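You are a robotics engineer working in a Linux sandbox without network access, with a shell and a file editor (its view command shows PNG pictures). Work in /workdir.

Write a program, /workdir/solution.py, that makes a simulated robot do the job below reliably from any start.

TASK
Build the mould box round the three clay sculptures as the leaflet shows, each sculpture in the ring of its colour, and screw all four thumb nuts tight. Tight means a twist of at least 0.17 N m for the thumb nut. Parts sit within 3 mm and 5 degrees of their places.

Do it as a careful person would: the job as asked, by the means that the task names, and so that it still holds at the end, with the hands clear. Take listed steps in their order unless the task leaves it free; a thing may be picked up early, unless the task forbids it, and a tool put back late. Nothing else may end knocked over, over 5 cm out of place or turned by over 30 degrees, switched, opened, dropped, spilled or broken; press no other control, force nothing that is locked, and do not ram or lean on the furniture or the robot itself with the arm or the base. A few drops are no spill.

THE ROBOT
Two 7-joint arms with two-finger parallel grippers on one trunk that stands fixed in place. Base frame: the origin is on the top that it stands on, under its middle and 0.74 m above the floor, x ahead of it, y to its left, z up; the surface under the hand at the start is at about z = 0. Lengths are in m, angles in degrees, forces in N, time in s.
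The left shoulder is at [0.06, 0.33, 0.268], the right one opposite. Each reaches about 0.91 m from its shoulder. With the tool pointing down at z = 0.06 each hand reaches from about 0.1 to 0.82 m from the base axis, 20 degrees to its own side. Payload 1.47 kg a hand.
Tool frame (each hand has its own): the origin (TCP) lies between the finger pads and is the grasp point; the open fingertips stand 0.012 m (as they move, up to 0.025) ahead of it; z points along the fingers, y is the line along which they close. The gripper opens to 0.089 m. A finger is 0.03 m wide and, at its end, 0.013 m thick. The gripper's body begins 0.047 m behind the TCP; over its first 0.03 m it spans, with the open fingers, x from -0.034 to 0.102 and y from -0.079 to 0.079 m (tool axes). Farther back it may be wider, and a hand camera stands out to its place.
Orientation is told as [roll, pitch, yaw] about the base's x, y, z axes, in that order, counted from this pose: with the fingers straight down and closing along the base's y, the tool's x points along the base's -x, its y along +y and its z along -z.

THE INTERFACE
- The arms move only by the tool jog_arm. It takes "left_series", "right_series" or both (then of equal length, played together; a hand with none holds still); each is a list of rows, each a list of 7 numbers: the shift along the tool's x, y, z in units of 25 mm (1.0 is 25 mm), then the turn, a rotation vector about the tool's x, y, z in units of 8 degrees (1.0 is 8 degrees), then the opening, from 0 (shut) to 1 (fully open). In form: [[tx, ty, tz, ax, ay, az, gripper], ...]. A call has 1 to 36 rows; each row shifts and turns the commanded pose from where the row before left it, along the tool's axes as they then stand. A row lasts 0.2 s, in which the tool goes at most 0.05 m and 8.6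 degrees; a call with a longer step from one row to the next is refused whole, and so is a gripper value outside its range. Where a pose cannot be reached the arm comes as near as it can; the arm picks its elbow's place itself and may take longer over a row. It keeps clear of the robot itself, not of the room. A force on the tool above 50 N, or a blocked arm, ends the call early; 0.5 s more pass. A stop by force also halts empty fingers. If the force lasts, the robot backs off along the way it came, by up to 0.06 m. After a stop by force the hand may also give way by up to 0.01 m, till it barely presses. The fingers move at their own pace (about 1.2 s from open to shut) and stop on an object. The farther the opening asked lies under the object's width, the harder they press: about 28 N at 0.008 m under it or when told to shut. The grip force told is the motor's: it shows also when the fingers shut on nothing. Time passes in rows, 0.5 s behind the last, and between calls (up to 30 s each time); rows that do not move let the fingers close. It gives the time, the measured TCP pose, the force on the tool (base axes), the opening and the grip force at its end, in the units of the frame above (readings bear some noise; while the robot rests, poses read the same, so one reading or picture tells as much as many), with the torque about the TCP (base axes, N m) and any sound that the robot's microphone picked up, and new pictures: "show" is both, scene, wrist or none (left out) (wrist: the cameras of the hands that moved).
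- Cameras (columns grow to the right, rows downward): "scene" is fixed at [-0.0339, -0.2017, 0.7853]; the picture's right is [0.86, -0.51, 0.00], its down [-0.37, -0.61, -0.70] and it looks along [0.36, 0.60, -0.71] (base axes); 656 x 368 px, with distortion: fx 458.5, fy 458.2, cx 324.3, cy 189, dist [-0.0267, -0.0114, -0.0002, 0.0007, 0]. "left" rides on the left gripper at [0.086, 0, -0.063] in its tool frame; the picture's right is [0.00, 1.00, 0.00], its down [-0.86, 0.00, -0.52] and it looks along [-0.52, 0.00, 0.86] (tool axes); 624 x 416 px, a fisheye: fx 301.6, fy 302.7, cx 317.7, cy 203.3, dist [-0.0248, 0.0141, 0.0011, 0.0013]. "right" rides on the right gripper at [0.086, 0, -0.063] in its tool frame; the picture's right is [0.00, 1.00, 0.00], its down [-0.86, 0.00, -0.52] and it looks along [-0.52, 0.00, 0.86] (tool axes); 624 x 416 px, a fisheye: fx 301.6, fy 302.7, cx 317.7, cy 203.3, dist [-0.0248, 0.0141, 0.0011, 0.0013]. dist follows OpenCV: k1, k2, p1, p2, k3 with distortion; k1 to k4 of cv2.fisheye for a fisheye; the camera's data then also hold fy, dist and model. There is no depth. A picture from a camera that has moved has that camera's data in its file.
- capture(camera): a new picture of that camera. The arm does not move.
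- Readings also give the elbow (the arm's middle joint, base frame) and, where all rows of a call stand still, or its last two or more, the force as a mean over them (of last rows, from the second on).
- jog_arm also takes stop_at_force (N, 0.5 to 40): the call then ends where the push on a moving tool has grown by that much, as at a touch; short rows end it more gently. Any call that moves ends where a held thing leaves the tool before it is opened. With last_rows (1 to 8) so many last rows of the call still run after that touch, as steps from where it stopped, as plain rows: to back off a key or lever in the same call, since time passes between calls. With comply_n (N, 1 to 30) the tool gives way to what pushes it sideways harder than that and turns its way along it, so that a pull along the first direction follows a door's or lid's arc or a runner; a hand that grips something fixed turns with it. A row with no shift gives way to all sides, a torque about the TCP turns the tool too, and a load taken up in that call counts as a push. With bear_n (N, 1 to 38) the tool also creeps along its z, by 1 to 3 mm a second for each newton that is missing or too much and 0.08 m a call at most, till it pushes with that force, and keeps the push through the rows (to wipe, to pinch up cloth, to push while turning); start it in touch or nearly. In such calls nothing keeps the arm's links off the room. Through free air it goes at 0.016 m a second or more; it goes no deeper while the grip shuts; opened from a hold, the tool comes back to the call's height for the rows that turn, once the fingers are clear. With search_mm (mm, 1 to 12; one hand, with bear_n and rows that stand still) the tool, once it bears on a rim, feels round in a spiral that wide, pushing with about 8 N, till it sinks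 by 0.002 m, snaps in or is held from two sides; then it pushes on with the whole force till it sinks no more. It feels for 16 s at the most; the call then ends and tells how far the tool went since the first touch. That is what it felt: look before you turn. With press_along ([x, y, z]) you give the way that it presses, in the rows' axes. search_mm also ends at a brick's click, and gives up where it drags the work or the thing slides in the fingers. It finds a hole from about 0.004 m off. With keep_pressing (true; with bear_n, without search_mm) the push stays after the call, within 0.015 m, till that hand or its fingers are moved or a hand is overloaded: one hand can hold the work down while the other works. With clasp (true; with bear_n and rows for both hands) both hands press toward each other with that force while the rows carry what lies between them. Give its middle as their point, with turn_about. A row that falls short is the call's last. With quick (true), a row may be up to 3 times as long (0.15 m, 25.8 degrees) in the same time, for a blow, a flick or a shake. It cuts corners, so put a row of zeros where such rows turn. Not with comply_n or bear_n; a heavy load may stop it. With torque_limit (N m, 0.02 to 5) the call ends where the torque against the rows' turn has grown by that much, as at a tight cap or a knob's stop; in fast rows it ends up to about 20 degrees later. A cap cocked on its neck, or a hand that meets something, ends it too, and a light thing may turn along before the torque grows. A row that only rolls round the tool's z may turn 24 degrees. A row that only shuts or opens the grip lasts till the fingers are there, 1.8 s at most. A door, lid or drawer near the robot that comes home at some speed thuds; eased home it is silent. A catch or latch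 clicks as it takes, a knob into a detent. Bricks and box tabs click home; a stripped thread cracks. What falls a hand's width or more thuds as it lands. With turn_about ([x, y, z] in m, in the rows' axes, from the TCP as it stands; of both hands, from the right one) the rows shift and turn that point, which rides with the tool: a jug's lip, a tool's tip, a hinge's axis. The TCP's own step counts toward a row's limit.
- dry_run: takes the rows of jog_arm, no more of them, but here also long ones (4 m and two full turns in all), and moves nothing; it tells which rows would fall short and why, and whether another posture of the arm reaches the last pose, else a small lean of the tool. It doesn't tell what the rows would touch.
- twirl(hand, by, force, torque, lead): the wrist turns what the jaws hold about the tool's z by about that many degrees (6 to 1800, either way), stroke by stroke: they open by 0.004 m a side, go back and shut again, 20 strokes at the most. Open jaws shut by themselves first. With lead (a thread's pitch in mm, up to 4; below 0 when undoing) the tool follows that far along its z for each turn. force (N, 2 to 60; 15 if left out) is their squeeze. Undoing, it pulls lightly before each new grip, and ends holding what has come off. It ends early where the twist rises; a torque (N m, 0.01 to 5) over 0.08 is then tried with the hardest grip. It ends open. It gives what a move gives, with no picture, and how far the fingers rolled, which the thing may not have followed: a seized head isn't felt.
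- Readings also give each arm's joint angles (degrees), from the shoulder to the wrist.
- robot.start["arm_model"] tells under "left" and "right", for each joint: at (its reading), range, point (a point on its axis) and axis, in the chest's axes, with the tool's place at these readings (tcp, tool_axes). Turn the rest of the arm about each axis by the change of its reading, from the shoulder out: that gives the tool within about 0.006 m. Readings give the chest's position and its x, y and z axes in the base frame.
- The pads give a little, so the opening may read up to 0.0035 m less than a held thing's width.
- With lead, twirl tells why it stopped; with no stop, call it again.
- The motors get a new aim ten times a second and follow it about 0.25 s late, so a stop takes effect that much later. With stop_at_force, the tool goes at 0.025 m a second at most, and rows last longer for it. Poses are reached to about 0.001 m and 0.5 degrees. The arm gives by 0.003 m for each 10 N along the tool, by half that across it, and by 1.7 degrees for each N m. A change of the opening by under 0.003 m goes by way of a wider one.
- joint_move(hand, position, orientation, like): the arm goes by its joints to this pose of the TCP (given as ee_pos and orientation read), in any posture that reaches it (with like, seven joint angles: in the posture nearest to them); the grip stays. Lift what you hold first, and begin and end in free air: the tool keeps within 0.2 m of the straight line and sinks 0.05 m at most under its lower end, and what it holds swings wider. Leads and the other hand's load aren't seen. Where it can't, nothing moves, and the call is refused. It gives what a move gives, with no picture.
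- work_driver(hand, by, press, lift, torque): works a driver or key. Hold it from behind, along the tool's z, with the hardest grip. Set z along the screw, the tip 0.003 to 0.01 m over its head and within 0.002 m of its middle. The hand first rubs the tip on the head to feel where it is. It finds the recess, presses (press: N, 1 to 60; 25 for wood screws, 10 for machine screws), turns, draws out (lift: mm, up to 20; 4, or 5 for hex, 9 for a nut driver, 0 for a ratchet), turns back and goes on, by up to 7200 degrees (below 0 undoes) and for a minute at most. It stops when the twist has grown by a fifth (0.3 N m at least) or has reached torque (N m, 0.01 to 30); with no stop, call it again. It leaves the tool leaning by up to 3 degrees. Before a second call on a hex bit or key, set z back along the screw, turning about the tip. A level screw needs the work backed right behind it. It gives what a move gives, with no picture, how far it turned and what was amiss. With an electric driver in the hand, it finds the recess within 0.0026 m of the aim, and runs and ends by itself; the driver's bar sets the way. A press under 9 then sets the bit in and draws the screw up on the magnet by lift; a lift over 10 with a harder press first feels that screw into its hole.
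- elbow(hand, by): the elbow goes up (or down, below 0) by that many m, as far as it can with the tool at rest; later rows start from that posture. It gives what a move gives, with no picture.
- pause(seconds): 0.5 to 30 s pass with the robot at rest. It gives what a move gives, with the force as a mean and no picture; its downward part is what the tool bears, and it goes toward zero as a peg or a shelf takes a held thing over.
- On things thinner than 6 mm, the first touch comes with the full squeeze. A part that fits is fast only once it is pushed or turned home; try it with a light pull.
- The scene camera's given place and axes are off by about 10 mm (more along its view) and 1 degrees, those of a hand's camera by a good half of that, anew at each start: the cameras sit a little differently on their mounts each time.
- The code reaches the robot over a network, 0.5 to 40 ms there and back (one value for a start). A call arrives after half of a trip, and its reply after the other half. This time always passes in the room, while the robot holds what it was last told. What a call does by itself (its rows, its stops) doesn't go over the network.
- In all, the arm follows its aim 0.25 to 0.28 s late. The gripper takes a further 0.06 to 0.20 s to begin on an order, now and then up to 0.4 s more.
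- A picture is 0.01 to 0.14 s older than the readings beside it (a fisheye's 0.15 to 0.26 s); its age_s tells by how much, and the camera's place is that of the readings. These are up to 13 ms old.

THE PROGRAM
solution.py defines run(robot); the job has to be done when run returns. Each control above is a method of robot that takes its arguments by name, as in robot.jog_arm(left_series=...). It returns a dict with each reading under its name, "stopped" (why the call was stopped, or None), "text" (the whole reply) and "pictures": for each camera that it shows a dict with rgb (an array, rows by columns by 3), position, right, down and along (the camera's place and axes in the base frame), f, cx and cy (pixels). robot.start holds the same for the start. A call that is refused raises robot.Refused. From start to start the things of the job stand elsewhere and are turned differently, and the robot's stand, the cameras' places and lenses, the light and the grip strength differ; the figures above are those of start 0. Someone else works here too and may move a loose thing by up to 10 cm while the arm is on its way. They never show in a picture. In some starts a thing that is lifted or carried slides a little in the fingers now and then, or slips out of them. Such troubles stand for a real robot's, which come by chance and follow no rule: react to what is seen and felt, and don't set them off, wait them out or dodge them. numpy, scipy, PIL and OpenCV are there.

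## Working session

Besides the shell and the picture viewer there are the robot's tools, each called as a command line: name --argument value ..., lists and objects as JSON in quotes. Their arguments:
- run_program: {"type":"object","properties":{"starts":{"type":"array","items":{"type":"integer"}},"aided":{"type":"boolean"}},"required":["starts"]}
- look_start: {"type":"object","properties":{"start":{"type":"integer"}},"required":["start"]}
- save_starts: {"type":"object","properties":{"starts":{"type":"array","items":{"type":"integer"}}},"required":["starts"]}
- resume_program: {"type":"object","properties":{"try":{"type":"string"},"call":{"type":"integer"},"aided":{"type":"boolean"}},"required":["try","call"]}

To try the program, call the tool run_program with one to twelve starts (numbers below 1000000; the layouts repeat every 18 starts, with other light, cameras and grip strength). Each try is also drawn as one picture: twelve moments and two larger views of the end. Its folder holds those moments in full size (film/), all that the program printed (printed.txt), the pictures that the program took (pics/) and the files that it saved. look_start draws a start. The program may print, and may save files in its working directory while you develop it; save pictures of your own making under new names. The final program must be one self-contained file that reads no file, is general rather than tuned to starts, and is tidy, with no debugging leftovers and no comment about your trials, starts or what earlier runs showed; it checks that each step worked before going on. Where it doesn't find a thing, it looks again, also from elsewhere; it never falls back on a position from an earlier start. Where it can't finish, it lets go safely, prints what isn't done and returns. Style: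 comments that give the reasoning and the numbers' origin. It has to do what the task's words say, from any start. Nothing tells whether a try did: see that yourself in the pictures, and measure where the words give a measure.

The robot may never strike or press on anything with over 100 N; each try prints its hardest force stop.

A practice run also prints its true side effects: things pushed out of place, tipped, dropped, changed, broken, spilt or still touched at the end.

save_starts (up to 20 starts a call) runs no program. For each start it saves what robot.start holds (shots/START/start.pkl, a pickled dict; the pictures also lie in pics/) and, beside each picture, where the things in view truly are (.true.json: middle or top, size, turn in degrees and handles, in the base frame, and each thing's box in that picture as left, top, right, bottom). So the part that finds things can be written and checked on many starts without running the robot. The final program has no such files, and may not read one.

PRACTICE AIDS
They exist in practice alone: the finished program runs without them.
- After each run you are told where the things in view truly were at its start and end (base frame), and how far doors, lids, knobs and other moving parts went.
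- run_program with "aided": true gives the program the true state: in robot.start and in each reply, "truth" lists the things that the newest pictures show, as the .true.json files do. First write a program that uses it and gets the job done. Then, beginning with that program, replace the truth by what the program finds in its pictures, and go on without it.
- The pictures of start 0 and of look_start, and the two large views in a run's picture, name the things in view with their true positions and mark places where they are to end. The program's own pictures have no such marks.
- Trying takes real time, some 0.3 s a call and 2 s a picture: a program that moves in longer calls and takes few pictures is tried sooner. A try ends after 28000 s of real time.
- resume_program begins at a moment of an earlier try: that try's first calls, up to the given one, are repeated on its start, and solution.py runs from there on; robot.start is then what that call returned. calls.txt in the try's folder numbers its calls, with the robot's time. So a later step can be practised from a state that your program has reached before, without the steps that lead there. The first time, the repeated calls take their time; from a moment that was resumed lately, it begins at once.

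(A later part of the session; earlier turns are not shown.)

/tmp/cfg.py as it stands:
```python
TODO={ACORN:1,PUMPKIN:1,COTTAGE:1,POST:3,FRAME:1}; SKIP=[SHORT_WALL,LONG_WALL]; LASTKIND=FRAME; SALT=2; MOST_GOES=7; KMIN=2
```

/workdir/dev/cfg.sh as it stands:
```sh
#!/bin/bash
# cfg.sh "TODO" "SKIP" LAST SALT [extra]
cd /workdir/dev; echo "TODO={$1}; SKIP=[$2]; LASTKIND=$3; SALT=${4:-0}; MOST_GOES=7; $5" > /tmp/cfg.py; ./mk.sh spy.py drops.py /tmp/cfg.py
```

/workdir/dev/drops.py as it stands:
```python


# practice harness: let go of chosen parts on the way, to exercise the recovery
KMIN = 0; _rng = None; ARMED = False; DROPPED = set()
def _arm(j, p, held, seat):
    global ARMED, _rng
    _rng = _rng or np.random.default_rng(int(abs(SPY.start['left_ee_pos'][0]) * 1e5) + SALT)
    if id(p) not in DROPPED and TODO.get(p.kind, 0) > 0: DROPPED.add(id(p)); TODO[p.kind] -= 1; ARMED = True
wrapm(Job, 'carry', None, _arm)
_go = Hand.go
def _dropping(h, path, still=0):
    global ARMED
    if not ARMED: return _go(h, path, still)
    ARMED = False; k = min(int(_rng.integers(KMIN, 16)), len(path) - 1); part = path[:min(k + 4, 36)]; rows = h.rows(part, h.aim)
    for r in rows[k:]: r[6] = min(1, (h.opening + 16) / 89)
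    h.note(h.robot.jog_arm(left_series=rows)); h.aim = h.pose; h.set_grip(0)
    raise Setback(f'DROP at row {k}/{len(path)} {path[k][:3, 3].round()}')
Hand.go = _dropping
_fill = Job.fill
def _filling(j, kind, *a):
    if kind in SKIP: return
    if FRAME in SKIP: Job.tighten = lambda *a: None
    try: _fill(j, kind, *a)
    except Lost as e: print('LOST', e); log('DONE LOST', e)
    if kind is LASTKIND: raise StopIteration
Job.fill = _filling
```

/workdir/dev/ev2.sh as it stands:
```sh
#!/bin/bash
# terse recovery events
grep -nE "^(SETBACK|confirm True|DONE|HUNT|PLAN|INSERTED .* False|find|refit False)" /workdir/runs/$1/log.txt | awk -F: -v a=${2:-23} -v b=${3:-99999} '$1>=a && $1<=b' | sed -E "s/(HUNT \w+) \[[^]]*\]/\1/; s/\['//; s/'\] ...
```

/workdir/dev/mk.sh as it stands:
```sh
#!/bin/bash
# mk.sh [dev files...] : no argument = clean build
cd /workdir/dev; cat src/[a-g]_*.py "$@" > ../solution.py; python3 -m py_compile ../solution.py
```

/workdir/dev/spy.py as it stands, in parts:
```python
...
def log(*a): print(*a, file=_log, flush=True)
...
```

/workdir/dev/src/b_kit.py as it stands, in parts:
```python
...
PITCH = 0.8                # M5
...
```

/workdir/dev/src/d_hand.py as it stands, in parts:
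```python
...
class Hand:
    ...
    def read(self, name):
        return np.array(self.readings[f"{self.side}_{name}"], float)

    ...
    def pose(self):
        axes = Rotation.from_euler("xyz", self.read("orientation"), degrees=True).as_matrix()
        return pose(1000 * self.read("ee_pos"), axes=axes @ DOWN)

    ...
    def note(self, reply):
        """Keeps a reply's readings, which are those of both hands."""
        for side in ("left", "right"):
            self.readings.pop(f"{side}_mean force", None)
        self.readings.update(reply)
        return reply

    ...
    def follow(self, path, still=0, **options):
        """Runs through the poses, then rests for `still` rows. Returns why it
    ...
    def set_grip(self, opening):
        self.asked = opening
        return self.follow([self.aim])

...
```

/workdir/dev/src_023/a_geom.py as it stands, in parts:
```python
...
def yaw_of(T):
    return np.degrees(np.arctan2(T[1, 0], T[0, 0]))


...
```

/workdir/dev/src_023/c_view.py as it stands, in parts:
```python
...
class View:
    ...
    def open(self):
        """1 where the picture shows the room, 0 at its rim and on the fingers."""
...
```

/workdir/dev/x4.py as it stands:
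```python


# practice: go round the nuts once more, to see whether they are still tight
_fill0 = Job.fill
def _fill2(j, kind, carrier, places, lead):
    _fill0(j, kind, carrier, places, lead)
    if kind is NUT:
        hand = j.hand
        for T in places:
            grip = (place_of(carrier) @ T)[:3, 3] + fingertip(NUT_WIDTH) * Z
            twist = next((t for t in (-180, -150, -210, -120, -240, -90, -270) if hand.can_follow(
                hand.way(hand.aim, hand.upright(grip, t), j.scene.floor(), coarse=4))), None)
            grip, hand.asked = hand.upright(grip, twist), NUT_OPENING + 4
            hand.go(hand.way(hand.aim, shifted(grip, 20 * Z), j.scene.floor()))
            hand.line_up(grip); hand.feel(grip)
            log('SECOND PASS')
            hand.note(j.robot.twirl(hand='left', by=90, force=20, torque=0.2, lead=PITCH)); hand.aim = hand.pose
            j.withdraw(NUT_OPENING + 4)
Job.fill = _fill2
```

```bash
cd /workdir/dev; python3 - <<'EOF'
s=open('x4.py').read()
s=s.replace("""            hand.note(j.robot.twirl(hand='left', by=90, force=20, torque=0.2, lead=PITCH)); hand.aim = hand.pose
""","""            h = hand; h.set_grip(0); out = []; rob = h.robot; h.robot = rob.r
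            for i in range(40):
                h.follow([h.aim @ pose(yaw=2)], still=3)
                tq = h.read('wrist_torque')[2]; out.append(f'{yaw_of(h.pose):.0f}:{tq:.2f}')
                if abs(tq) > 0.3: break
            h.robot = rob
            log('PROBE', round(h.opening, 1), h.read('gripper_force'), ' '.join(out))
""")
open('x4.py','w').write(s)
EOF
./cfg.sh "SHORT_WALL:1,LONG_WALL:1" "" None 1 "KMIN=2; MOST_GOES=10"; ./mk.sh spy.py drops.py /tmp/cfg.py x4.py
```

```text
(no output)
```

run_program --starts '[65,69,70]' --aided true

```text
start 65: the program ran to its end; ended at 2211 s after 1420 calls; force stops 0; side effects: none; picture: runs/033_start65/film.png
truly, at the start (base frame, m): mould box base middle [0.309, 0.441, 0.057], turned -95.0 degrees; clay cottage middle [0.167, 0.288, 0.028], turned -88.0 degrees; clay pumpkin middle [0.188, 0.182, 0.017], turned -92.0 degrees; clay acorn middle [0.218, 0.131, 0.019], turned -105.0 degrees; corner post middle [0.414, 0.292, 0.048], turned -91.0 degrees; corner post middle [0.413, 0.24, 0.048], turned -91.0 degrees; corner post middle [0.412, 0.188, 0.048], turned -91.0 degrees; corner post middle [0.411, 0.136, 0.048], turned -91.0 degrees; short wall middle [0.108, 0.658, 0.045], turned -59.0 degrees; short wall middle [0.144, 0.679, 0.045], turned -59.0 degrees; long wall middle [0.18, 0.701, 0.045], turned -59.0 degrees; long wall middle [0.216, 0.723, 0.045], turned -59.0 degrees; clamp frame middle [0.442, 0.679, 0.018], turned -88.0 degrees; pouring funnel middle [0.284, 0.251, 0.039], turned -91.0 degrees; depth pin middle [0.282, 0.171, 0.031], turned -91.0 degrees; thumb nut middle [0.352, 0.299, 0.015], turned -91.0 degrees
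truly, at the end (base frame, m): mould box base middle [0.308, 0.441, 0.057], turned -96.0 degrees; clay cottage middle [0.314, 0.478, 0.042], turned 169.0 degrees; clay pumpkin middle [0.287, 0.427, 0.031], turned -40.0 degrees; clay acorn middle [0.326, 0.397, 0.033], turned -93.0 degrees; corner post middle [0.264, 0.524, 0.054], turned -93.0 degrees; corner post middle [0.367, 0.514, 0.054], turned 173.0 degrees; corner post middle [0.249, 0.368, 0.054], turned -10.0 degrees; corner post middle [0.352, 0.358, 0.054], turned 90.0 degrees; short wall middle [0.3, 0.363, 0.054], turned -6.0 degrees; short wall middle [0.315, 0.519, 0.054], turned 175.0 degrees; long wall middle [0.358, 0.437, 0.054], turned -96.0 degrees; long wall middle [0.257, 0.446, 0.054], turned -95.0 degrees; clamp frame middle [0.307, 0.44, 0.098], turned -96.0 degrees; pouring funnel middle [0.275, 0.391, 0.109], turned -57.0 degrees; depth pin middle [0.337, 0.489, 0.101], turned -36.0 degrees; thumb nut middle [0.263, 0.523, 0.109], turned 24.0 degrees
short wall: DROP at row 10/37 [158. 636. 233.]
long wall: DROP at row 6/20 [198. 689. 233.]
long wall: the grip on the long wall is 10 mm wide
long wall: the grip on the long wall is 10 mm wide
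long wall: the grip on the long wall is 10 mm wide
long wall: no way was found to grip the long wall
long wall: the grip on the long wall is 29 mm wide
long wall: the grip on the long wall is 52 mm wide
long wall: stopped in row 3 (left hand): the held thing left the tool; the commanded pose is now the measured one
long wall: the grip on the long wall is 10 mm wide
long wall: stopped in row 4 (left hand): the held thing left the tool; the commanded pose is now the measured one
The mould box is built.

start 69: the program ran to its end; ended at 2075 s after 1231 calls; force stops 0; side effects: none; picture: runs/033_start69/film.png
truly, at the start (base frame, m): mould box base middle [0.307, 0.436, 0.057], turned -76.0 degrees; clay cottage middle [0.205, 0.253, 0.028], turned -59.0 degrees; clay pumpkin middle [0.135, 0.173, 0.017], turned -81.0 degrees; clay acorn middle [0.143, 0.096, 0.019], turned -87.0 degrees; corner post middle [0.427, 0.277, 0.048], turned -85.0 degrees; corner post middle [0.432, 0.225, 0.048], turned -85.0 degrees; corner post middle [0.436, 0.173, 0.048], turned -85.0 degrees; corner post middle [0.44, 0.121, 0.048], turned -85.0 degrees; short wall middle [0.191, 0.687, 0.045], turned -98.0 degrees; short wall middle [0.232, 0.682, 0.045], turned -98.0 degrees; long wall middle [0.274, 0.676, 0.045], turned -98.0 degrees; long wall middle [0.316, 0.671, 0.045], turned -98.0 degrees; clamp frame middle [0.493, 0.667, 0.018], turned -91.0 degrees; pouring funnel middle [0.301, 0.223, 0.039], turned -85.0 degrees; depth pin middle [0.308, 0.143, 0.031], turned -85.0 degrees; thumb nut middle [0.364, 0.277, 0.015], turned -85.0 degrees
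truly, at the end (base frame, m): mould box base middle [0.307, 0.435, 0.057], turned -75.0 degrees; clay cottage middle [0.299, 0.472, 0.042], turned -151.0 degrees; clay pumpkin middle [0.292, 0.415, 0.031], turned -1.0 degrees; corner post middle [0.237, 0.498, 0.054], turned -75.0 degrees; corner post middle [0.337, 0.523, 0.054], turned -162.0 degrees; corner post middle [0.377, 0.373, 0.054], turned 102.0 degrees; corner post middle [0.276, 0.347, 0.054], turned 11.0 degrees; short wall middle [0.312, 0.562, 0.024], turned -162.0 degrees; short wall middle [0.327, 0.36, 0.054], turned -165.0 degrees; long wall middle [0.257, 0.423, 0.054], turned -75.0 degrees; long wall middle [0.357, 0.449, 0.054], turned -75.0 degrees; clamp frame middle [0.307, 0.436, 0.098], turned -75.0 degrees; pouring funnel middle [0.296, 0.379, 0.109], turned -47.0 degrees; depth pin middle [0.318, 0.493, 0.101], turned 0.0 degrees; thumb nut middle [0.237, 0.498, 0.109], turned -7.0 degrees; thumb nut middle [0.377, 0.373, 0.109], turned -96.0 degrees
short wall: DROP at row 11/27 [290. 602. 232.]
short wall: no way was found to grip the short wall
short wall: no way was found to grip the short wall
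short wall: no way was found to grip the short wall
short wall: no way was found to grip the short wall
short wall: no way was found to grip the short wall
short wall: no way was found to grip the short wall
short wall: no way was found to grip the short wall
short wall: no way was found to grip the short wall
short wall: no way was found to grip the short wall
short wall: no way was found to grip the short wall
short wall: no way was found to grip the short wall
LOST the short wall could not be fitted
long wall: DROP at row 13/18 [329. 526. 233.]
The mould box is built.

start 70: the program ran to its end; ended at 2174 s after 1267 calls; force stops 0; side effects: none; picture: runs/033_start70/film.png
truly, at the start (base frame, m): mould box base middle [0.327, 0.435, 0.057], turned -85.0 degrees; clay cottage middle [0.161, 0.263, 0.028], turned -86.0 degrees; clay pumpkin middle [0.235, 0.21, 0.017], turned -56.0 degrees; clay acorn middle [0.215, 0.088, 0.019], turned -87.0 degrees; corner post middle [0.443, 0.285, 0.048], turned -88.0 degrees; corner post middle [0.445, 0.233, 0.048], turned -88.0 degrees; corner post middle [0.447, 0.182, 0.048], turned -88.0 degrees; corner post middle [0.449, 0.13, 0.048], turned -88.0 degrees; short wall middle [0.118, 0.722, 0.045], turned -123.0 degrees; short wall middle [0.153, 0.7, 0.045], turned -123.0 degrees; long wall middle [0.188, 0.677, 0.045], turned -123.0 degrees; long wall middle [0.224, 0.654, 0.045], turned -123.0 degrees; clamp frame middle [0.413, 0.697, 0.018], turned -119.0 degrees; pouring funnel middle [0.315, 0.238, 0.039], turned -88.0 degrees; depth pin middle [0.318, 0.158, 0.031], turned -88.0 degrees; thumb nut middle [0.38, 0.289, 0.015], turned -88.0 degrees
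truly, at the end (base frame, m): mould box base middle [0.325, 0.434, 0.057], turned -86.0 degrees; clay cottage middle [0.324, 0.472, 0.042], turned -158.0 degrees; clay pumpkin middle [0.306, 0.417, 0.031], turned -51.0 degrees; clay acorn middle [0.35, 0.394, 0.033], turned -84.0 degrees; corner post middle [0.268, 0.508, 0.054], turned -80.0 degrees; corner post middle [0.371, 0.516, 0.054], turned -176.0 degrees; corner post middle [0.382, 0.361, 0.054], turned 89.0 degrees; corner post middle [0.278, 0.353, 0.054], turned 6.0 degrees; short wall middle [0.329, 0.357, 0.054], turned -175.0 degrees; short wall middle [0.275, 0.599, 0.003], turned -144.0 degrees; long wall middle [0.172, 0.689, 0.045], turned -126.0 degrees; long wall middle [0.276, 0.619, 0.008], turned -111.0 degrees; clamp frame middle [0.324, 0.434, 0.098], turned -86.0 degrees; pouring funnel middle [0.302, 0.38, 0.109], turned -70.0 degrees; depth pin middle [0.346, 0.488, 0.101], turned -26.0 degrees; thumb nut middle [0.267, 0.508, 0.109], turned -36.0 degrees
short wall: DROP at row 15/22 [297. 549. 233.]
short wall: no way was found to grip the short wall
short wall: stopped in row 9 (left hand): the held thing left the tool; the commanded pose is now the measured one
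short wall: no way was found to grip the short wall
short wall: no way was found to grip the short wall
short wall: no way was found to grip the short wall
short wall: no way was found to grip the short wall
short wall: the grip on the short wall is 75 mm wide
short wall: the grip on the short wall is 47 mm wide
short wall: no way was found to grip the short wall
short wall: the grip on the short wall is 75 mm wide
short wall: the grip on the short wall is 36 mm wide
short wall: the grip on the short wall is 50 mm wide
LOST the short wall could not be fitted
long wall: DROP at row 8/19 [255. 622. 232.]
LOST the long wall was not found
The mould box is built.
```

```bash
cd /workdir/dev; for r in 65 69 70; do echo == $r; grep -E "PROBE|twirl" ../runs/033_start$r/log.txt | sed -E 's/ p\[[^]]*\] o\[[^]]*\] F\[[^]]*\]//; s/the twist at the wrist rose to the torque asked for/ROSE/; s/hand=left by=1080 force=20 torque=0.25 lead=0.8//' | cut -c1-420; done
```

```text
== 65
  #917 1447s twirl  T-0.04 w35.8 STOP ROSE {'fingers rolled': 11.0, 'strokes': 2}
  #1002 1593s twirl  T0.03 w36.0 STOP ROSE {'fingers rolled': 11.0, 'strokes': 2}
  #1078 1728s twirl  T0.02 w35.9 STOP ROSE {'fingers rolled': 2.0, 'strokes': 2}
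  #1160 1873s twirl  T-0.02 w36.7 STOP ROSE {'fingers rolled': 1.0, 'strokes': 2}
PROBE 24.9 21.3 42:0.06 40:-0.01 38:0.01 36:-0.04 34:-0.13 32:-0.09 30:0.04 28:0.08 26:0.12 24:0.14 22:0.15 20:0.15 18:0.13 16:0.14 14:0.07 12:0.05 10:0.11 8:0.07 6:0.08 4:0.09 2:0.06 -0:0.02 -2:-0.06 -4:-0.02 -6:-0.07 -8:0.00 -10:0.02 -12:0.13 -14:0.15 -16:0.16 -18:0.13 -20:0.15 -22:0.16 -24:0.15 -26:0.13 -28:0.06 -30:0.09 -32:0.03 -34:-0.01 -36:0.05
PROBE 24.9 20.9 10:0.11 8:0.07 6:0.07 4:0.11 2:0.08 -0:0.07 -2:0.01 -4:-0.03 -6:0.04 -9:0.00 -10:-0.02 -12:0.00 -15:-0.01 -16:-0.06 -18:-0.01 -20:0.10 -22:0.13 -24:0.19 -26:0.15 -28:0.10 -30:0.13 -32:0.11 -34:0.11 -36:0.08 -38:0.10 -40:0.09 -42:0.05 -44:0.02 -46:-0.02 -48:0.02 -50:0.01 -52:-0.07 -54:-0.01 -56:0.03 -58:0.07 -60:0.15 -62:0.14 -64:0.12 -66:0.16 -68:0.12
PROBE 25.0 20.8 4:0.19 2:0.09 0:0.09 -2:0.06 -4:0.05 -6:0.02 -8:0.07 -10:0.01 -12:-0.10 -14:-0.14 -16:0.00 -18:0.10 -20:0.15 -22:0.17 -24:0.24 -26:0.08 -28:0.05 -30:0.14 -32:0.14 -34:0.05 -36:0.05 -38:0.11 -40:0.11 -42:0.05 -44:-0.03 -46:0.06 -48:-0.05 -50:-0.09 -52:-0.09 -54:0.00 -56:0.04 -58:0.09 -60:0.18 -62:0.21 -64:0.21 -66:0.13 -68:0.13 -70:0.08 -72:0.06 -74:0.04
PROBE 24.4 20.7 29:0.18 27:0.12 25:0.11 23:0.14 21:0.05 20:0.12 17:0.09 15:0.09 13:0.00 11:-0.01 9:-0.06 7:0.03 5:-0.08 3:0.00 1:-0.04 -1:0.02 -3:0.06 -5:0.15 -6:0.13 -9:0.12 -11:0.16 -13:0.13 -15:0.09 -17:0.12 -19:0.11 -21:0.09 -23:0.05 -25:0.03 -27:0.02 -29:-0.01 -31:-0.07 -33:-0.04 -35:-0.03 -37:-0.07 -39:0.03 -41:0.08 -43:0.12 -44:0.15 -47:0.18 -48:0.20
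== 69
  #738 1306s twirl  T0.02 w35.8 STOP ROSE {'fingers rolled': 10.0, 'strokes': 2}
  #825 1462s twirl  T0.0 w35.7 STOP ROSE {'fingers rolled': 1.0, 'strokes': 2}
  #900 1600s twirl  T-0.02 w35.7 STOP ROSE {'fingers rolled': 1.0, 'strokes': 2}
  #975 1736s twirl  T0.0 w35.4 STOP ROSE {'fingers rolled': 1.0, 'strokes': 2}
PROBE 24.8 27.8 41:0.08 40:0.04 38:0.04 36:0.24 34:0.16 32:0.29 30:0.25 28:0.12 26:0.18 23:0.17 21:0.21 20:0.17 17:0.19 16:0.15 14:0.14 11:0.11 9:0.04 7:0.00 5:-0.02 3:-0.03 1:-0.01 -1:-0.03 -3:0.03 -5:0.12 -6:0.10 -9:0.13 -10:0.17 -12:0.19 -14:0.15 -16:0.18 -18:0.12 -20:0.24 -23:0.15 -25:0.08 -27:0.06 -29:0.06 -30:0.06 -32:0.02 -35:0.00 -37:-0.07
PROBE 23.9 28.3 3:0.19 1:0.16 -2:0.25 -3:0.29 -5:0.22 -8:0.17 -9:0.04 -12:0.12 -14:0.11 -16:0.10 -18:0.11 -20:0.08 -22:0.03 -24:0.02 -26:0.04 -28:-0.06 -30:-0.02 -32:0.01 -33:0.09 -36:0.10 -37:0.11 -39:0.21 -42:0.20 -43:0.18 -46:0.17 -48:0.10 -50:0.09 -52:0.11 -54:0.07 -56:0.12 -58:0.10 -59:0.11 -62:0.03 -64:0.00 -66:0.03 -68:-0.06 -70:-0.06 -72:-0.01 -74:0.05 -76:0.08
PROBE 24.4 28.0 6:0.09 4:0.05 2:0.04 -0:-0.07 -2:0.10 -5:0.00 -6:0.00 -9:-0.04 -11:-0.07 -12:0.03 -14:0.13 -16:0.19 -18:0.09 -20:0.27 -22:0.09 -24:0.15 -26:0.20 -28:0.15 -30:0.17 -32:0.12 -34:0.14 -36:0.14 -38:0.04 -40:0.11 -42:0.16 -44:0.04 -47:-0.02 -49:-0.02 -50:-0.02 -53:-0.09 -54:-0.04 -56:0.07 -58:0.13 -60:0.19 -62:0.18 -64:0.21 -66:0.24 -68:0.17 -70:0.14 -72:0.19
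PROBE 24.1 28.2 33:0.13 31:0.15 29:0.23 27:0.24 25:0.18 23:0.11 21:0.14 19:0.10 17:0.14 15:0.10 13:0.20 11:0.07 9:0.09 7:-0.02 5:-0.07 3:-0.02 1:-0.07 -1:0.01 -3:0.08 -5:0.10 -7:0.17 -9:0.22 -11:0.13 -13:0.15 -15:0.17 -17:0.19 -19:0.05 -21:0.15 -23:0.11 -25:0.04 -27:0.03 -29:0.03 -31:-0.05 -33:0.04 -35:0.07 -37:-0.11 -39:-0.04 -41:0.08 -43:0.22 -45:0.18
== 70
  #797 1366s twirl  T0.01 w36.7 STOP ROSE {'fingers rolled': 1.0, 'strokes': 2}
  #871 1521s twirl  T-0.01 w37.3 STOP ROSE {'fingers rolled': 144.0, 'strokes': 5}
  #931 1662s twirl  T0.0 w36.7  {'fingers rolled': 960.0, 'strokes': 6}
  #932 1694s twirl  T0.01 w35.9 STOP ROSE {'fingers rolled': 182.0, 'strokes': 4}
  #1007 1833s twirl  T-0.02 w37.2 STOP ROSE {'fingers rolled': 10.0, 'strokes': 2}
PROBE 24.3 20.4 39:0.27 37:0.18 35:0.13 33:0.07 31:0.11 29:0.13 27:0.05 25:0.06 23:0.02 21:0.04 19:0.12 17:0.02 15:0.12 12:0.07 11:-0.11 9:0.03 6:-0.08 4:0.08 3:0.06 1:0.13 -1:0.14 -3:0.11 -5:0.13 -7:0.09 -9:0.09 -11:0.13 -13:0.12 -15:0.02 -17:0.08 -19:0.07 -22:-0.03 -23:-0.01 -25:-0.08 -28:-0.03 -30:-0.03 -31:-0.11 -33:0.07 -35:0.19 -37:0.11 -39:0.12
PROBE 24.7 19.5 4:0.05 2:0.05 -0:-0.03 -2:0.00 -4:0.01 -6:-0.07 -8:0.01 -10:0.06 -12:0.15 -14:0.16 -16:0.16 -18:0.12 -20:0.11 -22:0.10 -24:0.12 -26:0.12 -28:0.04 -30:0.04 -32:0.11 -34:0.06 -36:0.03 -38:-0.04 -40:-0.05 -42:-0.01 -44:-0.06 -46:0.10 -48:0.07 -50:0.10 -52:0.13 -54:0.18 -56:0.15 -58:0.15 -60:0.09 -62:0.09 -64:0.08 -66:0.05 -68:0.02 -70:0.09 -72:0.04 -74:0.07
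PROBE 24.7 19.9 3:0.07 2:0.01 -0:0.13 -2:0.12 -4:0.09 -6:0.01 -9:0.02 -11:-0.04 -13:-0.08 -15:0.01 -16:-0.02 -18:-0.04 -20:0.08 -22:0.04 -24:0.23 -26:0.19 -28:0.10 -30:0.11 -32:0.12 -34:0.08 -36:0.08 -38:0.08 -41:0.09 -42:0.03 -45:0.10 -46:0.10 -49:0.01 -51:0.07 -52:-0.07 -55:-0.02 -57:-0.01 -58:-0.02 -60:0.12 -62:0.07 -64:0.17 -66:0.13 -69:0.14 -70:0.14 -72:0.10 -74:0.08
PROBE 23.8 20.2 29:-0.11 27:0.00 25:0.02 23:0.21 21:0.11 19:0.18 17:0.13 15:0.12 13:0.14 11:0.18 9:0.12 7:0.04 5:0.10 3:0.00 1:0.02 -1:0.04 -3:0.03 -5:0.00 -7:0.00 -9:-0.07 -11:0.11 -13:0.13 -15:0.18 -17:0.22 -19:0.16 -21:0.15 -23:0.15 -25:0.11 -27:0.13 -29:0.06 -31:0.06 -33:0.08 -35:0.10 -37:0.03 -39:0.09 -41:0.03 -43:0.00 -46:-0.03 -47:-0.06 -49:0.02
```

```bash
cd /workdir/dev; grep -n "DROP" ../runs/033_start69/log.txt ../runs/033_start70/log.txt ../runs/033_start65/log.txt | cut -c1-120; n=$(grep -n "DROP" ../runs/033_start69/log.txt | head -1 | cut -d: -f1); W=170 ./ev2.sh 033_start69 $n $((n+420)); cat t10.py t20.py t15.py
```

```text
../runs/033_start69/log.txt:331:SETBACK DROP at row 11/27 [290. 602. 232.]
../runs/033_start69/log.txt:796:SETBACK DROP at row 13/18 [329. 526. 233.]
../runs/033_start70/log.txt:355:SETBACK DROP at row 15/22 [297. 549. 233.]
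../runs/033_start70/log.txt:949:SETBACK DROP at row 8/19 [255. 622. 232.]
../runs/033_start65/log.txt:309:SETBACK DROP at row 10/37 [158. 636. 233.]
../runs/033_start65/log.txt:486:SETBACK DROP at row 6/20 [198. 689. 233.]
331:!! DROP at row 11/27 [290 602 232]
347:HUNT True short wall [317.6 555.6 31.3] t 37.3 | err [0.6 -0.4 -0.7] t 39
364:HUNT True short wall [317.7 555.9 31.5] t 38.1 | err [0.7 -0.1 -0.5] t 39
365:!! no way was found to grip the short wall
366:DONE False short wall 430s
367:PLAN short wall cost 0.5 goal [392 64 88 -161 0 0] [268 6 97 -172 0 0]
401:confirm True 0.59/146 off [-0 -0.1 -0.8]
402:DONE True short wall 474s
403:!! no way was found to grip the short wall
404:PLAN shoves 12 12 (array([310., 566., 60]), array([71., 26.,]), True) 1
427:HUNT True short wall [318 555.9 31.5] t 37.9 | err [0 -0.1 -0.5] t 39
444:HUNT True short wall [318 556.1 31.5] t 38.1 | err [-0 0.1 -0.5] t 39
445:!! no way was found to grip the short wall
446:PLAN shoves 12 12 (array([330., 570., 64]), array([70., 26.,]), True) 1
469:HUNT True short wall [318.8 556.8 30.4] t 36.8 | err [0.8 -0.2 -1.6] t 39
486:HUNT True short wall [318.8 557.2 31.3] t 38.6 | err [0.8 0.2 -0.7] t 39
487:!! no way was found to grip the short wall
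488:PLAN shoves 12 12 (array([312., 568., 60]), array([72., 19.,]), True) 1
509:refit False 0.37/145 short wall [321 556.5 31.3] t 38.6 | err [1 -2.5 0.3] t 42
513:HUNT True short wall [320.6 557.5 28.4] t 37.4 | err [0.6 -1.5 -2.6] t 42
530:HUNT True short wall [320.5 559.1 30.4] t 40.8 | err [0.5 0.1 -0.6] t 42
531:!! no way was found to grip the short wall
532:PLAN shoves 20 20 (array([286., 557., 64]), array([72., 21.,]), True) 2
555:refit False 0.34/146 short wall [320.8 557.2 30.4] t 40.8 | err [0.8 -2.8 0.4] t 44
559:HUNT True short wall [320.5 557.5 26.1] t 37.9 | err [0.5 -2.5 -3.9] t 44
576:HUNT True short wall [320.1 560.2 29.1] t 43.8 | err [0.1 0.2 -0.9] t 44
577:!! no way was found to grip the short wall
578:PLAN shoves 10 10 (array([369., 546., 84]), array([72., 19.,]), True) 1
597:refit False 0.43/145 short wall [318.2 558.7 29.1] t 43.8 | err [1.2 -2.3 1.1] t 48
601:HUNT True short wall [317.4 561.2 27.4] t 47.1 | err [0.4 0.2 -0.6] t 48
618:HUNT True short wall [317.3 561.3 27.4] t 47.1 | err [0.3 0.3 -0.6] t 48
619:!! no way was found to grip the short wall
620:PLAN shoves 14 14 (array([341., 571., 64]), array([72., 20.,]), True) 1
643:HUNT True short wall [312.5 559.2 26.5] t 47.1 | err [0.5 0.2 -1.5] t 48
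660:HUNT True short wall [312.5 559.9 27.1] t 47.8 | err [0.5 0.9 -0.9] t 48
661:!! no way was found to grip the short wall
662:PLAN shoves 8 8 (array([348., 575., 62]), array([72., 22.,]), True) 1
685:HUNT True short wall [312.2 559.1 26.4] t 47.1 | err [0.2 0.1 -1.6] t 49
702:HUNT True short wall [312.3 559.6 27.2] t 48.0 | err [0.3 0.6 -0.8] t 49
703:!! no way was found to grip the short wall
704:PLAN shoves 10 10 (array([347., 575., 62]), array([71., 23.,]), True) 1
727:HUNT True short wall [313.6 560.6 26 ] t 50.0 | err [0.6 0.6 -0 ] t 51
744:HUNT True short wall [313.6 560.9 25.9] t 50.1 | err [0.6 0.9 -0.1] t 51
745:!! no way was found to grip the short wall
746:PLAN shoves 12 12 (array([364., 546., 78]), array([71., 25.,]), True) 1
from vt import *
import sys
# raw crops: run n:x,y,z,half ...
run=sys.argv[1]; ims=[]
for a in sys.argv[2:]:
    n,p=a.split(':'); v=LV(run,int(n)); *m,r=map(float,p.split(',')); m=np.array(m); h=max(int(r/v.pixel_size(m)),8)
    ims.append(cv2.resize(draw(v,[],max(2,160//h),(m,h)),(300,300),interpolation=cv2.INTER_AREA))
mont(ims,5,'../v/a.png')
from t15 import *
run,n,kind=sys.argv[1],int(sys.argv[2]),globals()[sys.argv[3]]
j=job_at(run,n,int(run.split('start')[1])); part=j.scene.of_kind(kind)[int(sys.argv[4])]; T=place_of(part); print(apply(T,kind.middle),yaw_of(T),tilt_of(T))
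show(j,part,seats_of(j,kind))
t=time.time(); r=shoves(j.hand,j.scene.room(part),kind,T); print(len(r),time.time()-t)
for tool,shift,top in r[:8]: print(tool[:3,3].round(),yaw_and_lean(tool)[0].round(),shift.round(),top)
vs=[LV(run,m) for m in sorted(looks(run)) if m<n][-4:]
for th in (j.scene.rack,j.scene.tray,j.scene.trestle,j.scene.base):
    f=fit(vs,alone(th.kind),place_of(th),j.scene.others(th)+[(k,place_of(th)@o) for k,o in j.scene.group(th)[1:]],(3,3,0,0,0,1.5),(10,5,3,2)); print(th.kind.name,f.support,f.points,f.pose[:3,3]-place_of(th)[:3,3], j.scene.refit(vs,th))
from vt import *
import sys
# offline planning from a stored look: run n KIND
def job_at(run,n,start):
    rd=pickle.load(open(f'/workdir/shots/{start%18}/start.pkl','rb'))
    class R:
        start=rd
        def dry_run(s,**k): return {'text':'every row'}
    j=Job(R()); L=looks(run); x=L[n]; th=j.scene.things
    for t,(name,T,c) in zip(th,x['things']):
        if T is None: t.carrier=t.offset=None
        elif c is None: t.put(T)
    for t,(name,T,c) in zip(th,x['things']):
        if T is not None and c: t.put(T,[u for u in th if u.kind.name==c][0])
    ns=[m for m in sorted(L) if m<=n][-7:]; vs=[LV(run,m) for m in ns]; j.scene.bare=(Table(vs).layer("bare", 0) > 0.6).ravel()
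    posts = apply(place_of(j.scene.tray), [offset[:3, 3] for kind, offset in TRAY.holds if kind is POST]); j.scene.leaflet=np.array([posts[:, 0].max() + 45, posts[:, 1].mean()])
    return j
def seats_of(j,kind):
    k,carrier,places,lead=[s for s in j.steps() if s[0] is kind][0]
    return [Seat(carrier,T@A,lead) for T in places for A in kind.same]
def show(j,part,seats):
    t=time.time()
    try: p=j.choose(part,seats)
    except Setback as e: print(e,round(time.time()-t,1)); return
    print(part.kind.name,round(p.cost,1),'goal' if any(p.seat is s for s in seats) else f'rest {place_of(p.seat)[:3,3].round()} tilt {tilt_of(place_of(p.seat)):.0f}','w',p.grasp.width,j.hand.polar(place_of(part)@p.grasp.tool).round(),j.hand.polar(place_of(p.seat)@p.grasp.tool).round(),round(time.time()-t,1))
    return p
if __name__=='__main__':
    run,n,kind=sys.argv[1],int(sys.argv[2]),globals()[sys.argv[3]]
    j=job_at(run,n,int(run.split('start')[1])); part=j.scene.of_kind(kind)[int(sys.argv[4]) if sys.argv[4:] else 0]; seats=seats_of(j,kind)
    for i in range(4):
        p=show(j,part,seats)
        if not p or any(p.seat is s for s in seats): break
        part.put(place_of(p.seat),p.seat.carrier)
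```

```bash
cd /workdir/dev; sed -n 348,364p ../runs/033_start69/log.txt | grep -o "#[0-9]* capture" | tr '\n' ' '; echo; sed -n 404,412p ../runs/033_start69/log.txt | cut -c1-200; n=$(grep -n "DROP" ../runs/033_start70/log.txt | head -1 | cut -d: -f1); W=150 ./ev2.sh 033_start70 $n $((n+720))
```

```text
#260 capture #263 capture #266 capture #269 capture 
PLAN shoves 12 12 (array([310., 566.,  60.]), array([71., 26.,  0.]), True) 1
  #297 478s jog_a L1 p[345.6 292.8 153.4] o[   0.5   -0.4 -165.6] F[-0.2 -0.  -0.1] T0.01 w0.0  
  #298 481s jog_a L13 p[308.5 566.6 119. ] o[ -0.1   0.1 -70.1] F[ 0.3  0.3 -0.4] T0.01 w0.0  
  #299 484s jog_a L8 stop_a=7.0 p[309.6 565.9  68.1] o[ -0.1   0.2 -70.1] F[0.7 0.5 0.5] T-0.01 w0.0  
     miss [-0.5 -0.3 -1.1] [ 0.2  0.2 -0. ]
  #300 485s jog_a L9 stop_a=2 p[310.  567.6  61.7] o[  0.    0.2 -70.1] F[-2.3  1.6  4.3] T0.01 w0.0 STOP row 5 : force 
  #301 486s jog_a L15 bear_n=2.5 stop_a=7.0 p[310.7 567.8  61.9] o[ -0.1   0.2 -70.1] F[-0.2  0.4  0.5] T-0.01 w0.0 STOP row 2 : force 
  #302 487s jog_a L1 p[311.  567.9  62. ] o[ -0.1   0.2 -70.1] F[-0.2  0.3  0.4] T0.01 w0.0  
  #303 488s jog_a L5 p[310.4 567.2 155.6] o[  0.2   0.3 -70.1] F[-0.9  0.3  0.7] T0.0 w0.0  
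355:!! DROP at row 15/22 [297 549 233]
371:HUNT True short wall [240.4 560.1 11.5] t 103.8 | err [-0.6 -0.9 0.5] t 77
388:HUNT True short wall [240.4 560.3 11.4] t 103.9 | err [-0.6 -0.7 0.4] t 77
389:!! no way was found to grip the short wall
390:DONE False short wall 410s
391:PLAN short wall cost 0.4 goal [397 82 88 -204 0 0] [275 6 97 -181 0 0]
405:!! row 9 : the held thing left the tool
423:HUNT True short wall [129.2 933.8 51 ] t 13.6 | err [11.2 211.8 -1 ] t 10
436:refit False 0.05/697 short wall [130.7 937.6 51 ] t 13.6 | err [12.7 215.6 -1 ] t 10
442:HUNT True short wall [117.2 721.5 51.6] t 10.4 | err [-0.8 -0.5 -0.4] t 10
461:HUNT True short wall [117.3 721.4 51.7] t 10.3 | err [-0.7 -0.6 -0.3] t 10
464:PLAN short wall cost 2.2 goal [403 81 94 -204 4 9] [275 6 97 -181 0 0]
497:confirm True 0.88/152 off [0 -0.9 1.3]
498:DONE True short wall 549s
499:!! no way was found to grip the short wall
500:PLAN shoves 34 34 (array([210., 537., 42]), array([-92., -60.,]), True) 4
531:HUNT True short wall [239 562.2 10.8] t 103.2 | err [0 0.2 -0.2] t 78
548:HUNT True short wall [239.2 562.2 10.9] t 103.3 | err [0.2 0.2 -0.1] t 78
549:!! no way was found to grip the short wall
550:PLAN shoves 30 24 (array([169., 543., 26]), array([39., 10.,]), False) 3
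577:refit False 0.15/127 short wall [241.4 561.3 10.9] t 103.3 | err [-22.6 -14.7 0.9] t 82
581:HUNT True short wall [263.7 575.3 10.4] t 81.4 | err [-0.3 -0.7 0.4] t 82
598:HUNT True short wall [263.9 575.3 10.3] t 81.4 | err [-0.1 -0.7 0.3] t 82
599:!! no way was found to grip the short wall
600:PLAN shoves 16 14 (array([284., 581., 38]), array([39., 10.,]), True) 2
619:refit False 0.24/139 short wall [268.5 580.4 10.3] t 81.4 | err [3.5 -2.6 7.3] t 90
623:HUNT True short wall [264.8 582.3 2.1] t 90.5 | err [-0.2 -0.7 -0.9] t 90
640:HUNT True short wall [264.7 582.4 2.3] t 90.0 | err [-0.3 -0.6 -0.7] t 90
641:!! no way was found to grip the short wall
642:PLAN shoves 8 8 (array([277., 630., 29]), array([20., 35.,]), True) 1
663:refit False 0.36/125 short wall [259.5 599.2 2.3] t 90.0 | err [-22.5 -9.8 -0.7] t 90
667:HUNT True short wall [281.9 608.6 2.5] t 90.1 | err [-0.1 -0.4 -0.5] t 90
684:HUNT True short wall [282 608.8 2.5] t 90.1 | err [0 -0.2 -0.5] t 90
685:PLAN short wall cost 20.4 AIR [384 49 18 -208 -0 0] [278 -30 326 -60 -0 0]
696:!! the grip on the short wall is 75 mm wide
713:HUNT True short wall [282.3 606.9 2.5] t 89.9 | err [0.3 -0.1 -0.5] t 90
730:HUNT True short wall [282.3 606.9 2.3] t 89.9 | err [0.3 -0.1 -0.7] t 90
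731:PLAN short wall cost 24.8 AIR [383 49 18 -26 -0 0] [278 -30 326 -240 0 -0]
746:!! the grip on the short wall is 47 mm wide
759:refit False 0.38/164 short wall [281.5 617.8 2.3] t 89.9 | err [0.5 -3.2 -0.7] t 90
763:HUNT True short wall [280.4 621 2.6] t 89.7 | err [-0.6 -0 -0.4] t 90
780:HUNT True short wall [280.5 620.9 2.5] t 90.3 | err [-0.5 -0.1 -0.5] t 90
781:!! no way was found to grip the short wall
782:PLAN shoves 14 6 (array([301., 699., 26]), array([-10., -39.,]), False) 1
805:refit False 0.36/147 short wall [260.8 609.5 2.5] t 90.3 | err [-9.2 19.5 -0.5] t 90
809:HUNT True short wall [270.3 589.8 2.5] t 90.4 | err [0.3 -0.2 -0.5] t 90
826:HUNT True short wall [270.3 589.9 2.4] t 90.1 | err [0.3 -0.1 -0.6] t 90
827:PLAN short wall cost 20.3 AIR [363 49 18 -202 -0 0] [278 -30 326 -60 -0 -0]
838:!! the grip on the short wall is 75 mm wide
855:HUNT True short wall [264 601.5 2.5] t 90.2 | err [-0 -0.5 -0.5] t 90
872:HUNT True short wall [264.1 601.3 2.3] t 90.1 | err [0.1 -0.7 -0.7] t 90
873:PLAN short wall cost 41.3 REST tilt 90 [369 51 18 -23 0 0] [418 -79 19 -253 -0 -0]
886:!! the grip on the short wall is 36 mm wide
899:refit False 0.36/160 short wall [265.3 603.9 2.3] t 90.1 | err [0.3 -2.1 -0.7] t 90
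903:HUNT True short wall [265.3 605.9 2.4] t 90.9 | err [0.3 -0.1 -0.6] t 90
920:HUNT True short wall [265.2 606 2.3] t 89.6 | err [0.2 -0 -0.7] t 90
921:PLAN short wall cost 35.9 AIR [374 52 18 -196 -0 0] [278 -30 326 -60 -0 0]
932:!! the grip on the short wall is 50 mm wide
935:DONE LOST the short wall could not be fitted
936:PLAN long wall cost 1.0 goal [364 66 88 -192 0 0] [238 25 97 -110 0 0]
949:!! DROP at row 8/19 [255 622 232]
962:refit False 0.14/151 short wall [274.1 598.7 2.3] t 89.6 | err [-0.9 -0.3 -0.7] t 90
966:HUNT True long wall [283.1 529.8 -9.4] t 49.4 | err [7.1 -89.2 -17.4] t 90
979:refit False 0.14/425 long wall [283.7 531.6 -9.4] t 49.4 | err [7.7 -87.4 -17.4] t 90
983:HUNT False [([0.172, 0.689, 0.045], 4), ([0.276, 0.619, 0.008], 90)]
1001:HUNT False [([0.172, 0.689, 0.045], 4), ([0.276, 0.619, 0.008], 90)]
1019:HUNT False [([0.172, 0.689, 0.045], 4), ([0.276, 0.619, 0.008], 90)]
1020:DONE LOST the long wall was not found
1021:PLAN clamp frame cost 4.2 goal [489 51 41 -159 0 0] [238 25 121 -110 0 0]
1062:confirm True 0.89/944 off [-0.6 -0.1 -0.1]
1063:DONE True clamp frame 1236s
1064:PLAN thumb nut cost 2.4 goal [337 -17 35 -176 0 0] [327 6 133 -181 0 0]
```

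```bash
cd /workdir/dev; for a in 685 731 827 873; do sed -n "$a,$((a+12))p" ../runs/033_start70/log.txt | cut -c1-170; done; sed -n 372,388p ../runs/033_start70/log.txt | grep -o "#[0-9]* capture" | tr '\n' ' '; sed -n 966,983p ../runs/033_start70/log.txt | grep -o "#[0-9]* capture" | tr '\n' ' '; python3 t10.py 033_start69 260:318,556,31,110 263:318,556,31,110 266:318,556,31,110 269:318,556,31,110
```

```text
PLAN short wall cost 20.4 AIR [ 384.   49.   18. -208.   -0.    0.    0.] [278. -30. 326. -60.  -0.   0.   0.]
  #475 783s jog_a L27 p[313.2 620.6 119.3] o[  -0.3    0.  -158.5] F[ 0.1  0.2 -0. ] T-0.02 w88.7  
  #476 capture
refit True 0.79/137 short wall [281.9 608.8   2.5] yaw -158.6 tilt 90.1 | err [-0.1 -0.2 -0.5] yaw -159.0 tilt 90
  #477 788s jog_a L12 stop_a=7.0 p[310.6 620.9  28.1] o[  -0.3    0.  -158.5] F[0.7 0.9 0.6] T-0.03 w88.7  
     miss [-0.7  0.6  0.7] [0.4 0.1 0.1]
  #478 789s jog_a L3 stop_a=7.0 p[311.5 620.3  24.1] o[  -0.3   -0.1 -158.5] F[-0.1  0.6  0.4] T0.03 w88.7  
     miss [ 0.2  0.  -0.3] [0.4 0.2 0.1]
  #479 790s jog_a L3 stop_a=7.0 p[310.7 620.5  19. ] o[  -0.3   -0.1 -158.5] F[ 1.   1.1 -0.4] T0.03 w88.7  
     miss [-0.6  0.2  0.6] [0.4 0.2 0.1]
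  #480 792s jog_a L1 p[311.5 620.9  21.7] o[  -0.2    0.1 -158.5] F[-0.9 -1.4  6.1] T0.01 w75.0  
SETBACK the grip on the short wall is 75 mm wide
  #481 794s jog_a L1 p[311.5 620.9  21.7] o[  -0.4    0.  -158.5] F[ 0.5 -0.9  3.5] T0.02 w88.7  
PLAN short wall cost 24.8 AIR [383.  49.  18. -26.  -0.   0.   0.] [ 278.  -30.  326. -240.    0.   -0.    0.]
  #505 833s jog_a L12 p[308.5 618.9 120.5] o[ 0.   0.1 23.1] F[ 0.2  0.1 -0.2] T0.0 w88.7  
  #506 capture
refit True 0.99/168 short wall [282.2 606.9   2.3] yaw 23.1 tilt 89.9 | err [ 0.2 -0.1 -0.7] yaw -157.0 tilt 90
  #507 838s jog_a L12 stop_a=7.0 p[310.1 619.2  27.2] o[ 0.   0.1 23.2] F[-0.1  0.   0.8] T0.05 w88.7  
     miss [-1.  -0.1  0. ] [0.1 0.1 0.1]
  #508 839s jog_a L3 stop_a=7.0 p[312.4 618.8  24.3] o[ 0.   0.1 23.1] F[ 0.2 -0.8  0.4] T-0.01 w88.7  
     miss [ 1.3 -0.5  0.1] [0.1 0.1 0. ]
  #509 840s jog_a L3 stop_a=7.0 p[310.5 619.9  19.5] o[ 0.   0.1 23.1] F[0.9 0.1 0.7] T0.0 w88.7  
     miss [-0.6  0.6 -1.7] [0.1 0.1 0. ]
  #510 841s jog_a L3 stop_a=7.0 p[311.5 619.4  18.4] o[ 0.   0.1 23.1] F[-0.6 -0.8 -0.5] T-0.01 w88.7  
     miss [0.4 0.1 0.2] [0.1 0.1 0. ]
  #511 842s jog_a L2 stop_a=7.0 p[310.5 619.9  18.2] o[ 0.   0.1 23.1] F[0.2 1.3 0. ] T0.04 w88.7  
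PLAN short wall cost 20.3 AIR [ 363.   49.   18. -202.   -0.    0.    0.] [278. -30. 326. -60.  -0.  -0.   0.]
  #567 948s jog_a L26 p[296.7 602.6 122.2] o[  -0.2    0.  -153.1] F[ 0.2  0.3 -0.4] T0.0 w88.3  
  #568 capture
refit True 0.78/150 short wall [270.2 590.    2.4] yaw 26.6 tilt 90.1 | err [ 0.2  0.  -0.6] yaw -153.0 tilt 90
  #569 953s jog_a L12 stop_a=7.0 p[297.1 604.8  27.1] o[  -0.2   -0.1 -153.1] F[-0.4  0.1  0.9] T0.02 w88.3  
     miss [-1.3  0.6 -0.1] [0.3 0.  0.3]
  #570 954s jog_a L3 stop_a=7.0 p[298.6 604.3  24.5] o[  -0.2    0.  -153.1] F[ 0.1 -0.2  0.1] T0.02 w88.3  
     miss [0.2 0.1 0.3] [ 0.4 -0.   0.3]
  #571 955s jog_a L4 stop_a=7.0 p[298.5 604.3  18.3] o[  -0.2   -0.1 -153.1] F[ 0.5  0.4 -1. ] T-0.03 w88.3  
     miss [0.1 0.1 0.1] [0.3 0.  0.3]
  #572 957s jog_a L1 p[299.3 604.7  21.8] o[  -0.1    0.  -153.1] F[-1.  -0.9  5.1] T-0.02 w74.9  
SETBACK the grip on the short wall is 75 mm wide
  #573 959s jog_a L1 p[299.  604.5  21.7] o[  -0.3    0.  -153.1] F[ 0.  -0.6  2.8] T0.01 w88.9  
PLAN short wall cost 41.3 REST tilt 90 [369.  51.  18. -23.   0.   0.   0.] [ 418.  -79.   19. -253.   -0.   -0.    0.]
  #597 998s jog_a L13 p[292.3 614.4 119.1] o[ 0.2  0.3 28.4] F[ 0.1 -0.  -0.6] T-0.04 w88.9  
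  #598 capture
refit True 0.97/165 short wall [264.  601.    2.3] yaw 28.2 tilt 90.1 | err [-0.  -1.  -0.7] yaw -152.0 tilt 90
  #599 1002s jog_a L12 stop_a=7.0 p[290.9 614.8  27.7] o[ 0.2  0.3 28.4] F[0.7 0.2 0.6] T0.01 w88.9  
     miss [-1.  -1.1  0.7] [ 0.4 -0.   0.2]
  #600 1003s jog_a L3 stop_a=7.0 p[293.3 616.1  24. ] o[ 0.1  0.3 28.4] F[-0.3  0.7 -0.6] T0.03 w88.9  
     miss [1.4 0.2 0. ] [ 0.3 -0.1  0.2]
  #601 1005s jog_a L3 stop_a=7.0 p[291.9 616.   21.4] o[ 0.2  0.3 28.4] F[0.3 0.3 0. ] T0.0 w88.9  
     miss [0.  0.1 0.4] [ 0.4 -0.   0.2]
  #602 1006s jog_a L3 stop_a=7.0 p[292.1 616.9  18.7] o[ 0.1  0.3 28.4] F[ 0.1 -0.2 -0.5] T-0.02 w88.9  
     miss [0.2 1.  0.7] [ 0.3 -0.1  0.2]
  #603 1008s jog_a L1 p[297.4 620.4  29.1] o[ 0.3 -0.1 28.2] F[ 0.8 -3.1 14.7] T0.26 w35.8  
#266 capture #269 capture #272 capture #275 capture #659 capture #662 capture #665 capture #668 capture 
```

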